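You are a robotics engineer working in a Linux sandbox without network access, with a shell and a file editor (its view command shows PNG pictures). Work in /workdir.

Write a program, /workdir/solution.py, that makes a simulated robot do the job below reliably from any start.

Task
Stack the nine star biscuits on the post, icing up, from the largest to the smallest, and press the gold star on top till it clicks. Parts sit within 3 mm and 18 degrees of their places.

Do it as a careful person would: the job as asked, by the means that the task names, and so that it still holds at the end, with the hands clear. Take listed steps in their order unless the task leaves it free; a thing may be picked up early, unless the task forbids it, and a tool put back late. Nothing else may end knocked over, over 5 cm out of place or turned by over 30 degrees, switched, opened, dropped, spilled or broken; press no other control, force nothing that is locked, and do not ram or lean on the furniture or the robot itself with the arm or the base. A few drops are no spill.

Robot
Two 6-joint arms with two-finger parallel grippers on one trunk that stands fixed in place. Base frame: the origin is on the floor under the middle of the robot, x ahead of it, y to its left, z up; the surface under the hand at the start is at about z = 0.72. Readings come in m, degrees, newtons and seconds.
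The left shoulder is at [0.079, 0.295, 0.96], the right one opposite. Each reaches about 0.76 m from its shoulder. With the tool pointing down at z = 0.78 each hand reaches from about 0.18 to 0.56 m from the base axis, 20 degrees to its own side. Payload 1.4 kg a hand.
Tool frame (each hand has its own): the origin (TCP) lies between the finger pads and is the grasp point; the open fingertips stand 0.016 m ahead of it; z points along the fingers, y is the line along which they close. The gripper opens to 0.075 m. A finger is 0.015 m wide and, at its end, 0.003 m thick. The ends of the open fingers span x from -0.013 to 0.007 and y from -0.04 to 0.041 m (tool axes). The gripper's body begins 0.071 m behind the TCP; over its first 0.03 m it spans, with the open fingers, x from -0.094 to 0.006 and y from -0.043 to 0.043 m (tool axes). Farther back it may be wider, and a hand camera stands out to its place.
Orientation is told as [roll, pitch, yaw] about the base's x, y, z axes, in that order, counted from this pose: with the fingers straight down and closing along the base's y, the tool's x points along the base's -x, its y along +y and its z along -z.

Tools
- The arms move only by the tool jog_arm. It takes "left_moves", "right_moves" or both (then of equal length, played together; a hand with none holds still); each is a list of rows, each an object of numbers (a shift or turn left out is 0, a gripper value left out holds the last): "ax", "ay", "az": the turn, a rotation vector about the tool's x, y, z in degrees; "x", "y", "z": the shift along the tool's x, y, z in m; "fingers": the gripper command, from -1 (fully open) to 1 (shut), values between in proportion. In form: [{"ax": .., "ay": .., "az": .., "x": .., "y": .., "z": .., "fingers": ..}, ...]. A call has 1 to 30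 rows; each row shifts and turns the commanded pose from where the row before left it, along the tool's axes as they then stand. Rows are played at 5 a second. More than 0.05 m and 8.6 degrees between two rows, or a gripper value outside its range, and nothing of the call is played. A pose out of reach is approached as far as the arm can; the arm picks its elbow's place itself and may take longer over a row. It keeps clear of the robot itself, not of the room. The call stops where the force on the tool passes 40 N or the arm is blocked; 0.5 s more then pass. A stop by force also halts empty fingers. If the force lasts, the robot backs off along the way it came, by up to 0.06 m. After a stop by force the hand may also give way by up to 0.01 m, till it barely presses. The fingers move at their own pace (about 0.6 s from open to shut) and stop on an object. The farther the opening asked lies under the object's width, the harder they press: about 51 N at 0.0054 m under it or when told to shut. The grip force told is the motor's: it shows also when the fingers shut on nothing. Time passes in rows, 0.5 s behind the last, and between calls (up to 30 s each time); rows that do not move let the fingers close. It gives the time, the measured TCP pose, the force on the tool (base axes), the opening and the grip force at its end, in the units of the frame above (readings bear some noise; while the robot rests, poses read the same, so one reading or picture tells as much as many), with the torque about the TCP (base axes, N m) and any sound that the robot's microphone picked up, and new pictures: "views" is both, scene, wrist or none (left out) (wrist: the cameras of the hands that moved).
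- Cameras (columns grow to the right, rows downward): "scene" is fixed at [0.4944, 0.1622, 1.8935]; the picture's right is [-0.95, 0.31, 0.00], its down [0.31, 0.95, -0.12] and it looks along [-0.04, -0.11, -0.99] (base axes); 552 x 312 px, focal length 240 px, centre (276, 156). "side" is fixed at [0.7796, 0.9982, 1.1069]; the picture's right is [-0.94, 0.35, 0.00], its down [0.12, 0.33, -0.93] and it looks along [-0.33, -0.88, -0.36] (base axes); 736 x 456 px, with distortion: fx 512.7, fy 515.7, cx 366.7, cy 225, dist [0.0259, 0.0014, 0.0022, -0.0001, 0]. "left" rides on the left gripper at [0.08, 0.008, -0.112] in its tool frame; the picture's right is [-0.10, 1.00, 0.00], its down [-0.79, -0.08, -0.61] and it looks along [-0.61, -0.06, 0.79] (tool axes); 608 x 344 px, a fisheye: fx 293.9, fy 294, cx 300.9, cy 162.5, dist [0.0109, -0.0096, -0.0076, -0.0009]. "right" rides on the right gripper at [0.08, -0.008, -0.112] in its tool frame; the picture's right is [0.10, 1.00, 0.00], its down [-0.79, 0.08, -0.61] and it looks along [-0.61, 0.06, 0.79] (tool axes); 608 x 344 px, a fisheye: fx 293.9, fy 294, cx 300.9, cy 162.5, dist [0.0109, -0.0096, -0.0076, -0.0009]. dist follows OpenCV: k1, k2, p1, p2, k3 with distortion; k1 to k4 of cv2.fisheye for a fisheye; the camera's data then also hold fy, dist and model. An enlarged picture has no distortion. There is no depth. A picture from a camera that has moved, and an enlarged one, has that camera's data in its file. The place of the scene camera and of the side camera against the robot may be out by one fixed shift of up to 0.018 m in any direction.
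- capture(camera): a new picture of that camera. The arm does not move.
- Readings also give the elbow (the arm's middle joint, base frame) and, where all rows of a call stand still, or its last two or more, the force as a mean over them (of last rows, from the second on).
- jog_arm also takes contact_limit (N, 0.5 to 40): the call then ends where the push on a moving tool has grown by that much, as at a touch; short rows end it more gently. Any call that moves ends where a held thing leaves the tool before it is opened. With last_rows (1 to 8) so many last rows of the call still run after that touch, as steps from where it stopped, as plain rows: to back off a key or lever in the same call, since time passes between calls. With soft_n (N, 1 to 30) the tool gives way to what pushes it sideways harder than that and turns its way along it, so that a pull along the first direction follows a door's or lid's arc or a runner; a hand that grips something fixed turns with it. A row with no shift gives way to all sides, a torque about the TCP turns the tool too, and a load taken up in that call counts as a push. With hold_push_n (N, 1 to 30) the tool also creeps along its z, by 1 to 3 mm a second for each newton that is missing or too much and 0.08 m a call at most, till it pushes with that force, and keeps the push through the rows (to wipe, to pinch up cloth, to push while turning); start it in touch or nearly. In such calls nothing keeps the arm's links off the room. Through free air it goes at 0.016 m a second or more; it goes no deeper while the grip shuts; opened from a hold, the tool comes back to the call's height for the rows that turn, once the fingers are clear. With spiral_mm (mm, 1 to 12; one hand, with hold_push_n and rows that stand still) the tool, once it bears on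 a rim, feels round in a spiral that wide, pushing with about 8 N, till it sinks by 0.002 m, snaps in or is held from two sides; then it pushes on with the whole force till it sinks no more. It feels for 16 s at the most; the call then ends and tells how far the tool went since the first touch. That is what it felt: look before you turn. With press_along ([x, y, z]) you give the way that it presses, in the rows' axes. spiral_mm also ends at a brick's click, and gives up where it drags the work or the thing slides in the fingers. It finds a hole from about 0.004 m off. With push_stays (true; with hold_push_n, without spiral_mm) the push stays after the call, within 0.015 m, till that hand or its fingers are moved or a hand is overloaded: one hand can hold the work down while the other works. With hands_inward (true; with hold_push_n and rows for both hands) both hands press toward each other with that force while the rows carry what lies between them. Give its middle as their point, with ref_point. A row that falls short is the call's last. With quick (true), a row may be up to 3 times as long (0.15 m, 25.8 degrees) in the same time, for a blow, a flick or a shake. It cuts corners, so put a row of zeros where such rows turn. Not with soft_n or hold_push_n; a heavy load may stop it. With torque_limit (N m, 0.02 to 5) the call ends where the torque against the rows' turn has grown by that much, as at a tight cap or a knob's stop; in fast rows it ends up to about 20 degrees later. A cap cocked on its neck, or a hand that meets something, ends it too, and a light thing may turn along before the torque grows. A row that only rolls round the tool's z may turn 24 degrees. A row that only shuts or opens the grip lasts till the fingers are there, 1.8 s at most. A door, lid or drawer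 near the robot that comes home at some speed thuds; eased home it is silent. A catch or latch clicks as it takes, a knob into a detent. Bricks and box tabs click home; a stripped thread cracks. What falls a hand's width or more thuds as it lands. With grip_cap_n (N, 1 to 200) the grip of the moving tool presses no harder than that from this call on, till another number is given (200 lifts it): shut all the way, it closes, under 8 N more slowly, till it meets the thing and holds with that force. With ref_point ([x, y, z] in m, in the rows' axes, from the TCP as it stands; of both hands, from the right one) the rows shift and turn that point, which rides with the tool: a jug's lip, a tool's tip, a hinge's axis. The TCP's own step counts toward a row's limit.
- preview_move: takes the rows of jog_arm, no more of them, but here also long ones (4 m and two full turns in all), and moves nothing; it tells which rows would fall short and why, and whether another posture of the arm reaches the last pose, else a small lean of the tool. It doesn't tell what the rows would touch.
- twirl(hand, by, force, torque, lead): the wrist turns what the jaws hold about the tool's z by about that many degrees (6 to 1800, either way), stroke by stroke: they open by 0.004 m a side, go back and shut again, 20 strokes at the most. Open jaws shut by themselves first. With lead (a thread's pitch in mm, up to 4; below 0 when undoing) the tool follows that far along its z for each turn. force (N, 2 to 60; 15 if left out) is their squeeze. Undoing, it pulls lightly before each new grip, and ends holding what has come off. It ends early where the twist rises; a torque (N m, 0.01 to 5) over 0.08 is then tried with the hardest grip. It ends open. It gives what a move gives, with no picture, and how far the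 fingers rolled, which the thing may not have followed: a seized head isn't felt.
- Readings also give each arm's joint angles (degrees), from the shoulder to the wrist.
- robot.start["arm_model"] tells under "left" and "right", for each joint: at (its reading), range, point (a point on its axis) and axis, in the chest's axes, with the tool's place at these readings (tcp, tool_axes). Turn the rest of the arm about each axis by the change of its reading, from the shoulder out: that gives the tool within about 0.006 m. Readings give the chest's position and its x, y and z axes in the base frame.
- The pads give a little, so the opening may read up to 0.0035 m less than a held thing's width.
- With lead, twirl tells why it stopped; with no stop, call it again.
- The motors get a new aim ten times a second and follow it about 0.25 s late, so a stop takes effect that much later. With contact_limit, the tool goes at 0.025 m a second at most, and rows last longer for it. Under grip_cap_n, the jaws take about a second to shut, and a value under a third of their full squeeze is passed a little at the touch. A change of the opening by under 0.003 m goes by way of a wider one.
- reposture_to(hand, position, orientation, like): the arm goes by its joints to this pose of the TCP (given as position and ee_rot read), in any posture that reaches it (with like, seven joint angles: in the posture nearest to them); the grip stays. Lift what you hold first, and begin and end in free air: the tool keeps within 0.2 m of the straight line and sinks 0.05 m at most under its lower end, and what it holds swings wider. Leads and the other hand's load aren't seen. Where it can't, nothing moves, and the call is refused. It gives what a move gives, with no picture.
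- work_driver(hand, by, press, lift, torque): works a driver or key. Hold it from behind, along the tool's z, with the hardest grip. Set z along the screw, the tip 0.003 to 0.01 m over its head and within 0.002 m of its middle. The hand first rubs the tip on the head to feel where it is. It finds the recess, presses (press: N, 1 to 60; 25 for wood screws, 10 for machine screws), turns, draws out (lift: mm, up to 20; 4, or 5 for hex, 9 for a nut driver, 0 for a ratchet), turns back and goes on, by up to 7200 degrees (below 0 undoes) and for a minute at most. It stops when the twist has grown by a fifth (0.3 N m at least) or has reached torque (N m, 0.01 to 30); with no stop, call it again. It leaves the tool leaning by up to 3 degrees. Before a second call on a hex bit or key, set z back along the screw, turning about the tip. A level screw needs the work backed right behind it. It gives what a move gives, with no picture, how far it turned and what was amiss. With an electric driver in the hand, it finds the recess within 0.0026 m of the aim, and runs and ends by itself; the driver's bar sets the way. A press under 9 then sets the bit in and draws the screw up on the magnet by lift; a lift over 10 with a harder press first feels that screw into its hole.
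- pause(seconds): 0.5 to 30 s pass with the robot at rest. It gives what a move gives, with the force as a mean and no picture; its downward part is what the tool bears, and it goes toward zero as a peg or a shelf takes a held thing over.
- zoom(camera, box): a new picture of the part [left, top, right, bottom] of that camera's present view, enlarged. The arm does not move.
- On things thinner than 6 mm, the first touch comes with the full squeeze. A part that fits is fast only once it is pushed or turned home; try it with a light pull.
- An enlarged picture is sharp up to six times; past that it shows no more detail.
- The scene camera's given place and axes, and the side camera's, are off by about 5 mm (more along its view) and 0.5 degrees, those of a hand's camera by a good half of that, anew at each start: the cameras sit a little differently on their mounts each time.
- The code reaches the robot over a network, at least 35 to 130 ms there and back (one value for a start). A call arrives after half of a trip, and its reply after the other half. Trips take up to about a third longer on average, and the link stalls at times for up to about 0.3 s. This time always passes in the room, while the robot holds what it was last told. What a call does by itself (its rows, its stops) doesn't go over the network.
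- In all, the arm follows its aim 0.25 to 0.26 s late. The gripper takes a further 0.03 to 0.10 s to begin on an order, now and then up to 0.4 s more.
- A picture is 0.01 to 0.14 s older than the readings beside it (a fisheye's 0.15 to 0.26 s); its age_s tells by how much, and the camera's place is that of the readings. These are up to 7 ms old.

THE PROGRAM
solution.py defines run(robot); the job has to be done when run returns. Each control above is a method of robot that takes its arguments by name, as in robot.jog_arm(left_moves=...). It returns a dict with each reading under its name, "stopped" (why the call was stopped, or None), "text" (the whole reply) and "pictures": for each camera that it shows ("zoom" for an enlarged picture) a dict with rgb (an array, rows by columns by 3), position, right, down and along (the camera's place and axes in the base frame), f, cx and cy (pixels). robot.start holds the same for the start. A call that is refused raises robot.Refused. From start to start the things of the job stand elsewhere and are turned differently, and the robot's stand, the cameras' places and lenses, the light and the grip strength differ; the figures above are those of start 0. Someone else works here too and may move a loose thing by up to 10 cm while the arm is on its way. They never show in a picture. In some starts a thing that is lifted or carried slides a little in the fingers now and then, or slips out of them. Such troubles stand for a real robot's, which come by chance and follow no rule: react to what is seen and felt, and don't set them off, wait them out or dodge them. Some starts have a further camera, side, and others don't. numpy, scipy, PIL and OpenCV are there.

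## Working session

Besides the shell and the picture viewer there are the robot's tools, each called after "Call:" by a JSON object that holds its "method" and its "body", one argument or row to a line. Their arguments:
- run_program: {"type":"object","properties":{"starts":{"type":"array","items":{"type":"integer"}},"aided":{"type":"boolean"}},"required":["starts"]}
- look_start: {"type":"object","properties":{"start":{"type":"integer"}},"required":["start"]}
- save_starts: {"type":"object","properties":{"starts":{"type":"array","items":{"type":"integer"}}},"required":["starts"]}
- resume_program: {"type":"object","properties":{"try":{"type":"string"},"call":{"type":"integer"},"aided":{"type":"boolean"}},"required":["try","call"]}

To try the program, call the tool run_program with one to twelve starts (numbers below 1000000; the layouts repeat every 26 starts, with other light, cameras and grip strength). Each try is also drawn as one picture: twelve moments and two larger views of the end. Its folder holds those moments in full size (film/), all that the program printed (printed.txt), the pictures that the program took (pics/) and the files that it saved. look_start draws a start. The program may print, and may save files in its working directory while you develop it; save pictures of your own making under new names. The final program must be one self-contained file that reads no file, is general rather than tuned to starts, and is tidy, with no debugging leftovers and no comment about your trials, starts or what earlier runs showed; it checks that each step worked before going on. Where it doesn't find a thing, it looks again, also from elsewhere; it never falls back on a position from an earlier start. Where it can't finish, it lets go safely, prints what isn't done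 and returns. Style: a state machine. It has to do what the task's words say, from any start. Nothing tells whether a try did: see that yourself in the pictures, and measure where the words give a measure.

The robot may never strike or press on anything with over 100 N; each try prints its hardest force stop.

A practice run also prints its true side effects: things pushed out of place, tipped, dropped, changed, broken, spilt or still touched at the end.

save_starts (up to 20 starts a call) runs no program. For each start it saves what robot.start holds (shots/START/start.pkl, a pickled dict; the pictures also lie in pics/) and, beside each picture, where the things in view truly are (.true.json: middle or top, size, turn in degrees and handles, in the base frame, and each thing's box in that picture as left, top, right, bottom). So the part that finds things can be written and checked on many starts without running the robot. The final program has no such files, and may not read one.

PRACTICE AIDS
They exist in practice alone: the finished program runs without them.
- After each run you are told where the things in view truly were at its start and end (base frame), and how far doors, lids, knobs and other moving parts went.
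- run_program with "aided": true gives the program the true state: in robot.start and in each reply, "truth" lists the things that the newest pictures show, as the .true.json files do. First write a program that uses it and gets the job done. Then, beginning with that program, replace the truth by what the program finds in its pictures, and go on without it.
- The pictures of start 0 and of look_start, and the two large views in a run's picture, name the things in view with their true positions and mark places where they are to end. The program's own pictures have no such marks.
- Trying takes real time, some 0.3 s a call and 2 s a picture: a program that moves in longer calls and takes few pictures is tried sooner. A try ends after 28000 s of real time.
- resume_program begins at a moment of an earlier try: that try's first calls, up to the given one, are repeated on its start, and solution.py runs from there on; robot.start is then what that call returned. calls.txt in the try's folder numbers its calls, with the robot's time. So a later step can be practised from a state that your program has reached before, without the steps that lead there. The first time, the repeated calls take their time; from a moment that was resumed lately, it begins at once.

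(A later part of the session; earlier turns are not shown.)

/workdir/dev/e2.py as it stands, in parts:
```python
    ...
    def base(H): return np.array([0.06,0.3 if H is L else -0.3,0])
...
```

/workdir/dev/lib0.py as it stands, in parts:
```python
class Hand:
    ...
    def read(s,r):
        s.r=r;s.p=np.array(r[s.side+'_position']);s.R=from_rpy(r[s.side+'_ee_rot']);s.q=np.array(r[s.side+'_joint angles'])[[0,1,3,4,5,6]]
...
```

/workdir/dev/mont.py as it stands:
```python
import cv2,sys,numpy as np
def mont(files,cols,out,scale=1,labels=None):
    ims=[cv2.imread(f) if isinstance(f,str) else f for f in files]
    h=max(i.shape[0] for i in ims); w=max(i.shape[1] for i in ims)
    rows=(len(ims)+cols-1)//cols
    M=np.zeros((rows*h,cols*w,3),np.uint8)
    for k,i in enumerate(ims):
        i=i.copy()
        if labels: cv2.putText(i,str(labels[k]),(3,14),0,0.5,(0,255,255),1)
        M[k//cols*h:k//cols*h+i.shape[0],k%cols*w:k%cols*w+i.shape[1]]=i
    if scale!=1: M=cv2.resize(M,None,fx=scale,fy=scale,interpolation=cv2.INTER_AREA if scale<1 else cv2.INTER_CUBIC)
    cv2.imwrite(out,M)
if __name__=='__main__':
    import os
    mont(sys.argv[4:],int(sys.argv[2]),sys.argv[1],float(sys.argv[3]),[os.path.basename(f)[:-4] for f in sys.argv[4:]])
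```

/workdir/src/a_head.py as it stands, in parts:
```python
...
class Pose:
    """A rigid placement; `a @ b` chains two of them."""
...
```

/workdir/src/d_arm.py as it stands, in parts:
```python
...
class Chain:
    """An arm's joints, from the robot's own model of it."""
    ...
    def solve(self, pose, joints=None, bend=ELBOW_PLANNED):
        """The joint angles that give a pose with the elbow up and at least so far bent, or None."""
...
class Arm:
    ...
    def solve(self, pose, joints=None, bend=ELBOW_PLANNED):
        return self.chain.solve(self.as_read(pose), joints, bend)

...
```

Call:
{"method": "run_program", "body": {
  "starts": [19,2,15,5,9]
}}

```text
start 19: the program ran to its end; ended at 22 s after 19 calls; force stops 0; side effects: none; picture: runs/023_start19/film.png
truly, at the start (base frame, m): iced star biscuit middle [0.59, -0.097, 0.73], turned -79.0 degrees; iced star biscuit middle [0.481, 0.474, 0.73], turned -31.0 degrees; iced star biscuit middle [0.563, 0.257, 0.73], turned -71.0 degrees; iced star biscuit middle [0.58, -0.25, 0.73], turned -51.0 degrees; iced star biscuit middle [0.468, -0.327, 0.73], turned -46.0 degrees; iced star biscuit middle [0.237, 0.291, 0.726], turned -44.0 degrees; iced star biscuit middle [0.782, 0.309, 0.726], turned -120.0 degrees; iced star biscuit middle [0.481, -0.211, 0.73], turned 164.0 degrees; iced star biscuit middle [0.477, 0.366, 0.73], turned -178.0 degrees; gold star finial middle [0.282, -0.218, 0.743], turned -54.0 degrees; biscuit tree stand middle [0.47, 0.08, 0.79], turned -90.0 degrees; baking sheet middle [0.52, 0.355, 0.724], turned -90.0 degrees; baking sheet middle [0.538, -0.206, 0.724], turned -98.0 degrees; cake pillar middle [0.445, -0.845, 0.794], turned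 -90.0 degrees
truly, at the end (base frame, m): iced star biscuit middle [0.59, -0.097, 0.73], turned -79.0 degrees; iced star biscuit middle [0.481, 0.474, 0.73], turned -31.0 degrees; iced star biscuit middle [0.563, 0.257, 0.73], turned -71.0 degrees; iced star biscuit middle [0.58, -0.25, 0.73], turned -51.0 degrees; iced star biscuit middle [0.468, -0.327, 0.73], turned -46.0 degrees; iced star biscuit middle [0.237, 0.291, 0.726], turned -44.0 degrees; iced star biscuit middle [0.782, 0.309, 0.726], turned -120.0 degrees; iced star biscuit middle [0.481, -0.211, 0.73], turned 164.0 degrees; iced star biscuit middle [0.477, 0.366, 0.73], turned -178.0 degrees; gold star finial middle [0.282, -0.218, 0.743], turned -54.0 degrees; biscuit tree stand middle [0.47, 0.08, 0.79], turned -90.0 degrees; baking sheet middle [0.52, 0.355, 0.724], turned -90.0 degrees; baking sheet middle [0.538, -0.206, 0.724], turned -98.0 degrees
0s prepare k=0 left az=0 lean=0.0 r0 s0 open=75.1 calls=0
   calibrate left True [ 0.3 -1.2 -1.9]
   calibrate right True [ 1.2 -0.1  3.3]
15s survey k=0 left az=0 lean=0.0 r0 s0 open=75.1 calls=6
   stand [467.6  86.4 720. ] ranks [-0.09, 0.81, 2.02, 3.09, 4.08, 5.12, 5.9, 6.88, 7.81] bare [(999, 0.87, [0.27, -0.22])]
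15s inspect k=0 left az=0 lean=0.0 r0 s0 open=75.1 calls=16
   [0] stand [0.85, 0.88] 237 [ 2.9 -3.7  0.2] [-0.1  0.5  0. ]
   [1] yaw [0.97] 391 -28.165365523599185
choose: the left arm cannot reach there
end 21.0 19

start 2: the program ran to its end; ended at 80 s after 65 calls; force stops 0; side effects: none; picture: runs/023_start2/film.png
truly, at the start (base frame, m): iced star biscuit middle [0.673, -0.073, 0.726], turned -47.0 degrees; iced star biscuit middle [0.545, 0.36, 0.73], turned -32.0 degrees; iced star biscuit middle [0.548, 0.108, 0.73], turned 163.0 degrees; iced star biscuit middle [0.767, -0.49, 0.726], turned -10.0 degrees; iced star biscuit middle [0.289, -0.311, 0.726], turned -123.0 degrees; iced star biscuit middle [0.319, 0.024, 0.726], turned -96.0 degrees; iced star biscuit middle [0.591, 0.225, 0.73], turned 102.0 degrees; iced star biscuit middle [0.518, -0.222, 0.73], turned -109.0 degrees; iced star biscuit middle [0.399, 0.158, 0.726], turned 34.0 degrees; gold star finial middle [0.535, -0.448, 0.747], turned -31.0 degrees; biscuit tree stand middle [0.52, -0.07, 0.79], turned -90.0 degrees; baking sheet middle [0.582, 0.241, 0.724], turned -91.0 degrees; baking sheet middle [0.594, -0.357, 0.724], turned -83.0 degrees
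truly, at the end (base frame, m): iced star biscuit middle [0.673, -0.073, 0.726], turned -47.0 degrees; iced star biscuit middle [0.545, 0.36, 0.73], turned -32.0 degrees; iced star biscuit middle [0.548, 0.108, 0.73], turned 163.0 degrees; iced star biscuit middle [0.763, -0.485, 0.726], turned -1.0 degrees; iced star biscuit middle [0.289, -0.311, 0.726], turned -123.0 degrees; iced star biscuit middle [0.319, 0.024, 0.726], turned -96.0 degrees; iced star biscuit middle [0.591, 0.225, 0.73], turned 102.0 degrees; iced star biscuit middle [0.517, -0.221, 0.73], turned -110.0 degrees; iced star biscuit middle [0.399, 0.158, 0.726], turned 34.0 degrees; gold star finial middle [0.532, -0.447, 0.747], turned -32.0 degrees; baking sheet middle [0.591, -0.356, 0.724], turned -84.0 degrees; biscuit tree stand middle [0.52, -0.07, 0.79], turned -90.0 degrees
0s prepare k=0 left az=0 lean=0.0 r0 s0 open=75.0 calls=0
   calibrate left True [-3.2  1.   6. ]
   calibrate right True [-0.5 -1.1  8.5]
15s survey k=0 left az=0 lean=0.0 r0 s0 open=75.0 calls=6
   stand [510.8 -55.2 720. ] ranks [0.02, 0.95, 2.03, 3.18, 4.2, 5.07, 5.93, 6.94, 7.8] bare [(543, 0.99, [0.53, -0.44])]
15s inspect k=0 left az=0 lean=0.0 r0 s0 open=75.0 calls=15
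   [0] stand [0.86, 0.89] 231 [ 6.5  2.2 18.6] [ 1.1 -4.5  0. ]
   [1] yaw [0.89] 372 31.79795309409396
ramp 6 [ -0.2  -2.9 119.8  17.3  89.    0.2]
end ramp 34
54s scout k=3 right az=-14 lean=36 r0 s90 open=75.0 calls=47
   [2] biscuit [0.96] 347 [ 13.  -22.1  10. ] [-4.9 -0.3  2.2]
57s pull k=3 right az=-14 lean=36 r0 s90 open=75.0 calls=49
   [3] biscuit [0.99] 356 [-9.5  1.1  6.1] [-0.5  1.1 -0.5]
   [4] biscuit [0.98] 354 [ 3.8 -7.3 -0.8] [-0.5 -0.5 -0. ]
     at [ 0.1 -0.5 -0. ] lag [-1.4 -0.9 -5.3] F [-1.2  0.5  0.8] [87.4 32.7  0.3]
     at [-11.3  -0.   -5. ] lag [-2.  -0.9 -1.3] F [ 2.2 -1.  -0.7] [83.  42.8 -4.7]
     at [-21.9  -0.2   1.6] lag [-3.8 -0.7 -3.9] F [ 1.6 -0.1  0.3] [ 78.   52.8 -11. ]
     at [-35.6   0.5   1.5] lag [-3.9 -1.2 -6.3] F [ 1.4 -0.9  0.5] [ 74.2  61.  -15.2]
     at [-46.8   0.3  -2.5] lag [-4.6 -1.5 -4.8] F [-0.2  0.1 -0.3] [ 72.1  65.9 -17.3]
     at [-60.   -0.3  -2.9] lag [-4.  -1.2 -2.9] F [ 1.8 -0.1  0.6] [ 69.4  71.7 -20. ]
   [5] biscuit [0.94] 340 [48.5 -7.1  0.9] [-0.2 -0.1  9. ]
way now None
end 80.3 65

start 15: the program ran to its end; ended at 90 s after 73 calls; force stops 0; side effects: none; picture: runs/023_start15/film.png
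truly, at the start (base frame, m): iced star biscuit middle [0.505, -0.237, 0.73], turned -88.0 degrees; iced star biscuit middle [0.349, 0.388, 0.73], turned -9.0 degrees; iced star biscuit middle [0.45, 0.169, 0.73], turned 19.0 degrees; iced star biscuit middle [0.48, -0.399, 0.73], turned 168.0 degrees; iced star biscuit middle [0.346, -0.443, 0.73], turned -56.0 degrees; iced star biscuit middle [0.61, -0.039, 0.726], turned 88.0 degrees; iced star biscuit middle [0.47, 0.338, 0.73], turned -42.0 degrees; iced star biscuit middle [0.381, -0.334, 0.73], turned -75.0 degrees; iced star biscuit middle [0.768, 0.206, 0.726], turned -8.0 degrees; gold star finial middle [0.661, -0.53, 0.743], turned 18.0 degrees; biscuit tree stand middle [0.47, -0.02, 0.79], turned -90.0 degrees; baking sheet middle [0.429, 0.292, 0.724], turned -68.0 degrees; baking sheet middle [0.435, -0.335, 0.724], turned -108.0 degrees
truly, at the end (base frame, m): iced star biscuit middle [0.505, -0.237, 0.73], turned -88.0 degrees; iced star biscuit middle [0.349, 0.388, 0.73], turned -9.0 degrees; iced star biscuit middle [0.45, 0.169, 0.73], turned 19.0 degrees; iced star biscuit middle [0.48, -0.399, 0.73], turned 168.0 degrees; iced star biscuit middle [0.346, -0.443, 0.73], turned -56.0 degrees; iced star biscuit middle [0.61, -0.039, 0.726], turned 88.0 degrees; iced star biscuit middle [0.47, 0.338, 0.73], turned -42.0 degrees; iced star biscuit middle [0.381, -0.334, 0.73], turned -75.0 degrees; iced star biscuit middle [0.734, 0.206, 0.726], turned -8.0 degrees; gold star finial middle [0.661, -0.53, 0.743], turned 18.0 degrees; baking sheet middle [0.429, 0.292, 0.724], turned -68.0 degrees; biscuit tree stand middle [0.47, -0.02, 0.79], turned -90.0 degrees
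0s prepare k=0 left az=0 lean=0.0 r0 s0 open=75.0 calls=0
   calibrate left True [3.6 1.5 1.9]
   calibrate right True [-0.4 -1.1 -1. ]
15s survey k=0 left az=0 lean=0.0 r0 s0 open=75.0 calls=6
   stand [470.1  -4.2 720. ] ranks [0.02, 0.93, 1.99, 3.15, 4.09, 5.02, 5.92, 6.94, 7.78] bare [(595, 0.87, [0.66, -0.52])]
15s inspect k=0 left az=0 lean=0.0 r0 s0 open=75.0 calls=16
   [0] stand [0.81, 0.89] 188 [ -3.3 -10.1   3.4] [ 2.1  0.7 -0. ]
   [1] yaw [0.93] 426 31.182540496679337
ramp 6 [ -1.1   0.5 112.6  25.7  87.9   0.5]
end ramp 34
56s scout k=8 left az=-6 lean=46 r0 s60 open=75.0 calls=49
   [2] biscuit [1.0] 360 [ 10.  -20.5  12.7] [ 0.4 -5.1  0. ]
63s pull k=8 left az=-6 lean=46 r0 s60 open=75.0 calls=51
   [3] biscuit [1.0] 360 [-4.9  2.1  4.2] [0.3 0.1 0.2]
   [4] biscuit [1.0] 360 [ 5.3 -2.3  0.1] [-0.1 -0.2 -0.2]
   settle left [-0.4 -0.  -1.7]
     at [0.4 0.1 1.7] lag [-0.8  1.7 -3. ] F [-0.9  0.6  0.2] [84.  34.7  4. ]
     at [-4.6  1.7  2. ] lag [-4.9 -0.1 -6. ] F [ 1.1 -0.2 -0.6] [81.  41.4 -0.2]
     at [-17.9  -0.6  -2.1] lag [-4.5  0.5 -4.9] F [ 1.5 -0.1  0.1] [76.8 50.6 -4.6]
     at [-27.   -0.6  -2.7] lag [-3.7  1.1 -3.2] F [-2.4 -0.3  0.4] [74.3 56.  -7.3]
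     at [-35.9  -0.4  -1.3] lag [-2.7  1.5 -2.9] F [2.3 0.1 0.9] [71.7 60.9 -9.3]
     at [-43.1  -0.6  -1.7] lag [-3.2  2.1 -2.1] F [ 1.4 -0.3  0.1] [ 69.9  65.  -11.8]
   [5] biscuit [1.0] 360 [ 4.6 -0.6  0.8] [-0.1 -0.   0.7]
way now Way(arm=<<run_path>.Arm object at 0x7f94893827b0>, azimuth=-7.809295250498138, lean=42, roll=0.0, short=0.0)
end 89.5 73

start 5: the program ran to its end; ended at 35 s after 22 calls; force stops 0; side effects: none; picture: runs/023_start5/film.png
truly, at the start (base frame, m): iced star biscuit middle [0.529, -0.08, 0.73], turned 139.0 degrees; iced star biscuit middle [0.405, 0.512, 0.73], turned -37.0 degrees; iced star biscuit middle [0.581, 0.309, 0.726], turned 84.0 degrees; iced star biscuit middle [0.283, -0.12, 0.726], turned -43.0 degrees; iced star biscuit middle [0.547, -0.476, 0.726], turned -104.0 degrees; iced star biscuit middle [0.375, 0.383, 0.73], turned -73.0 degrees; iced star biscuit middle [0.489, 0.411, 0.73], turned -70.0 degrees; iced star biscuit middle [0.633, 0.111, 0.726], turned 71.0 degrees; iced star biscuit middle [0.385, 0.292, 0.73], turned 149.0 degrees; gold star finial middle [0.737, -0.005, 0.743], turned -18.0 degrees; biscuit tree stand middle [0.47, 0.08, 0.79], turned -90.0 degrees; baking sheet middle [0.52, -0.195, 0.724], turned -90.0 degrees; baking sheet middle [0.431, 0.389, 0.724], turned -96.0 degrees
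truly, at the end (base frame, m): iced star biscuit middle [0.529, -0.08, 0.73], turned 139.0 degrees; iced star biscuit middle [0.405, 0.512, 0.73], turned -37.0 degrees; iced star biscuit middle [0.581, 0.309, 0.726], turned 84.0 degrees; iced star biscuit middle [0.283, -0.12, 0.726], turned -43.0 degrees; iced star biscuit middle [0.547, -0.476, 0.726], turned -104.0 degrees; iced star biscuit middle [0.375, 0.383, 0.73], turned -73.0 degrees; iced star biscuit middle [0.489, 0.411, 0.73], turned -70.0 degrees; iced star biscuit middle [0.633, 0.111, 0.726], turned 71.0 degrees; iced star biscuit middle [0.385, 0.292, 0.73], turned 149.0 degrees; gold star finial middle [0.737, -0.005, 0.743], turned -18.0 degrees; baking sheet middle [0.52, -0.195, 0.724], turned -90.0 degrees; biscuit tree stand middle [0.47, 0.08, 0.79], turned -90.0 degrees
0s prepare k=0 left az=0 lean=0.0 r0 s0 open=75.1 calls=0
   calibrate left True [-1.8 -0.5  0.2]
   calibrate right True [ 4.2 -0.4 -1. ]
16s survey k=0 left az=0 lean=0.0 r0 s0 open=75.1 calls=6
   stand [473.6  72.4 720. ] ranks [0.08, 1.07, 2.23, 3.29, 4.2, 5.08, 5.99, 6.95, 7.82] bare [(661, 0.83, [0.74, -0.02])]
16s inspect k=0 left az=0 lean=0.0 r0 s0 open=75.1 calls=14
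   [0] stand [0.75, 0.91] 168 [-5.8 10.2 -0.6] [-2.4  1.8  0. ]
   [1] yaw [0.94] 451 30.374874466328638
26s scout k=9 right az=23 lean=46 r0 s90 open=75.1 calls=18
   [2] star [0.97] 224 [ -2.3  10.1 -12.8] [-1.   0.8 10.3]
35s approach_star k=9 right az=23 lean=46 r0 s90 open=45.0 calls=22
approach_star: the gold star is out of reach
end 35.2 22

start 9: the program crashed; ended at 46 s after 33 calls; force stops 0; side effects: star finial is still touched; picture: runs/023_start9/film.png
truly, at the start (base frame, m): iced star biscuit middle [0.556, -0.18, 0.73], turned -70.0 degrees; iced star biscuit middle [0.513, 0.382, 0.73], turned -33.0 degrees; iced star biscuit middle [0.592, 0.129, 0.73], turned 8.0 degrees; iced star biscuit middle [0.73, -0.252, 0.726], turned 148.0 degrees; iced star biscuit middle [0.468, -0.425, 0.73], turned -38.0 degrees; iced star biscuit middle [0.492, 0.252, 0.73], turned -69.0 degrees; iced star biscuit middle [0.361, 0.21, 0.726], turned -36.0 degrees; iced star biscuit middle [0.291, -0.279, 0.726], turned 148.0 degrees; iced star biscuit middle [0.308, -0.012, 0.726], turned -113.0 degrees; gold star finial middle [0.774, -0.402, 0.743], turned 5.0 degrees; biscuit tree stand middle [0.47, -0.02, 0.79], turned -90.0 degrees; baking sheet middle [0.52, -0.295, 0.724], turned -90.0 degrees; baking sheet middle [0.548, 0.261, 0.724], turned -92.0 degrees
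truly, at the end (base frame, m): iced star biscuit middle [0.556, -0.18, 0.73], turned -70.0 degrees; iced star biscuit middle [0.513, 0.382, 0.73], turned -33.0 degrees; iced star biscuit middle [0.592, 0.129, 0.73], turned 8.0 degrees; iced star biscuit middle [0.73, -0.252, 0.726], turned 148.0 degrees; iced star biscuit middle [0.468, -0.425, 0.73], turned -38.0 degrees; iced star biscuit middle [0.492, 0.252, 0.73], turned -69.0 degrees; iced star biscuit middle [0.361, 0.21, 0.726], turned -36.0 degrees; iced star biscuit middle [0.291, -0.279, 0.726], turned 148.0 degrees; iced star biscuit middle [0.308, -0.012, 0.726], turned -113.0 degrees; gold star finial middle [0.442, -0.044, 0.912], turned 35.0 degrees; biscuit tree stand middle [0.47, -0.02, 0.79], turned -90.0 degrees; baking sheet middle [0.52, -0.295, 0.724], turned -90.0 degrees; baking sheet middle [0.548, 0.261, 0.724], turned -92.0 degrees
0s prepare k=0 left az=0 lean=0.0 r0 s0 open=75.0 calls=0
   calibrate left True [-3.3 -0.2  4.2]
   calibrate right True [ 7.2 -2.2 -5.1]
15s survey k=0 left az=0 lean=0.0 r0 s0 open=75.0 calls=6
   stand [470.5 -20.5 720. ] ranks [-0.08, 0.9, 1.89, 2.97, 4.0, 4.93, 5.91, 6.94, 7.86] bare [(588, 0.93, [0.78, -0.4])]
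15s inspect k=0 left az=0 lean=0.0 r0 s0 open=75.0 calls=15
   [0] stand [0.83, 0.89] 230 [-0.7  8.  11.5] [ 2. -2.  0.]
   [1] yaw [0.87] 351 30.532683971543328
22s scout k=9 right az=-8 lean=46 r0 s90 open=75.0 calls=18
   [2] star [0.98] 213 [-0.2 -4.4  1.3] [-2.  -0.4  4.5]
28s approach_star k=9 right az=-8 lean=46 r0 s90 open=44.9 calls=21
   [3] star [0.8] 179 [-1.6  1.2  3. ] [ 0.1 -0.2  0.2]
32s pick_star k=9 right az=-8 lean=58 r0 s8 open=44.9 calls=24
   [4] star [0.73] 165 [-0.9 -0.9  0.5] [-0.1  0.4  0.1]
   [5] star [0.96] 106 [-0.1  0.8 -2.5] [ 0.8 -0.4 -0. ]
   [6] stand [0.0] 0 None
Traceback (most recent call last):
  File "solution.py", line 1451, in run
    try: Job(Counted(robot)).run();print('end',_T[0],CALLS[0])
         ~~~~~~~~~~~~~~~~~~~~~~~^^
  File "solution.py", line 1090, in run
    state = state()
  File "solution.py", line 1473, in carry
    T.stand=a.level_by(find_stand(view,0,T.stand,0.05,a.fingers_in(view)));print('held',J.held.p*1000,(a.pose@J.held).tilt)
            ~~~~~~~~~~^^^^^^^^^^^^^^^^^^^^^^^^^^^^^^^^^^^^^^^^^^^^^^^^^^^^
  File "solution.py", line 672, in level_by
    in_tool = self.pose.inverse() @ seen
              ~~~~~~~~~~~~~~~~~~~~^~~~~~
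  File "solution.py", line 64, in __matmul__
    return Pose(self.rot @ other.p + self.p, self.rot @ other.rot)
                           ^^^^^^^
AttributeError: 'NoneType' object has no attribute 'p'
```

```bash
cd /workdir; cat > /tmp/f1.py <<'E'
exec(open('/workdir/dev/base.py').read())
import matplotlib;matplotlib.use('Agg');import matplotlib.pyplot as plt
fig,ax=plt.subplots(2,6,figsize=(20,7))
for row,run in enumerate(('023_start2','023_start15')):
    M,S=pickle.load(open(f'runs/{run}/moves.pkl','rb'));C={s:Chain(S,s) for s in('left','right')}
    A=[];Q=[]
    for m in M[5:34]:
        c=C[m[0]];q=c.solve(Pose(m[4],m[5]),m[6].copy(),2);a=c.solve(Pose(m[2],m[3]),m[6].copy(),2);A.append(a);Q.append(q)
    A=np.array(A);Q=np.array(Q)
    for j in range(6): ax[row,j].plot(A[:,j],Q[:,j],'.-');ax[row,j].plot(A[:,j],A[:,j],'k:');ax[row,j].grid()
    print(run)
    for m in M[34:]:
        c=C[m[0]];q=c.solve(Pose(m[4],m[5]),m[6].copy(),2);a=c.solve(Pose(m[2],m[3]),m[6].copy(),2)
        print(round(m[1],1),m[8],m[9],q,np.round(a-q,2).tolist())
plt.tight_layout();plt.savefig('/tmp/m.png',dpi=90)
E
python3 /tmp/f1.py; python3 dev/mont.py /tmp/m2.png 4 0.75 runs/023_start2/ov_00[345].jpg runs/023_start15/ov_004.jpg runs/023_start9/ov_00[456].jpg runs/023_start5/ov_002.jpg
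```

```text
Traceback (most recent call last):
  File "/tmp/f1.py", line 2, in <module>
    import matplotlib;matplotlib.use('Agg');import matplotlib.pyplot as plt
    ^^^^^^^^^^^^^^^^^
ModuleNotFoundError: No module named 'matplotlib'
```

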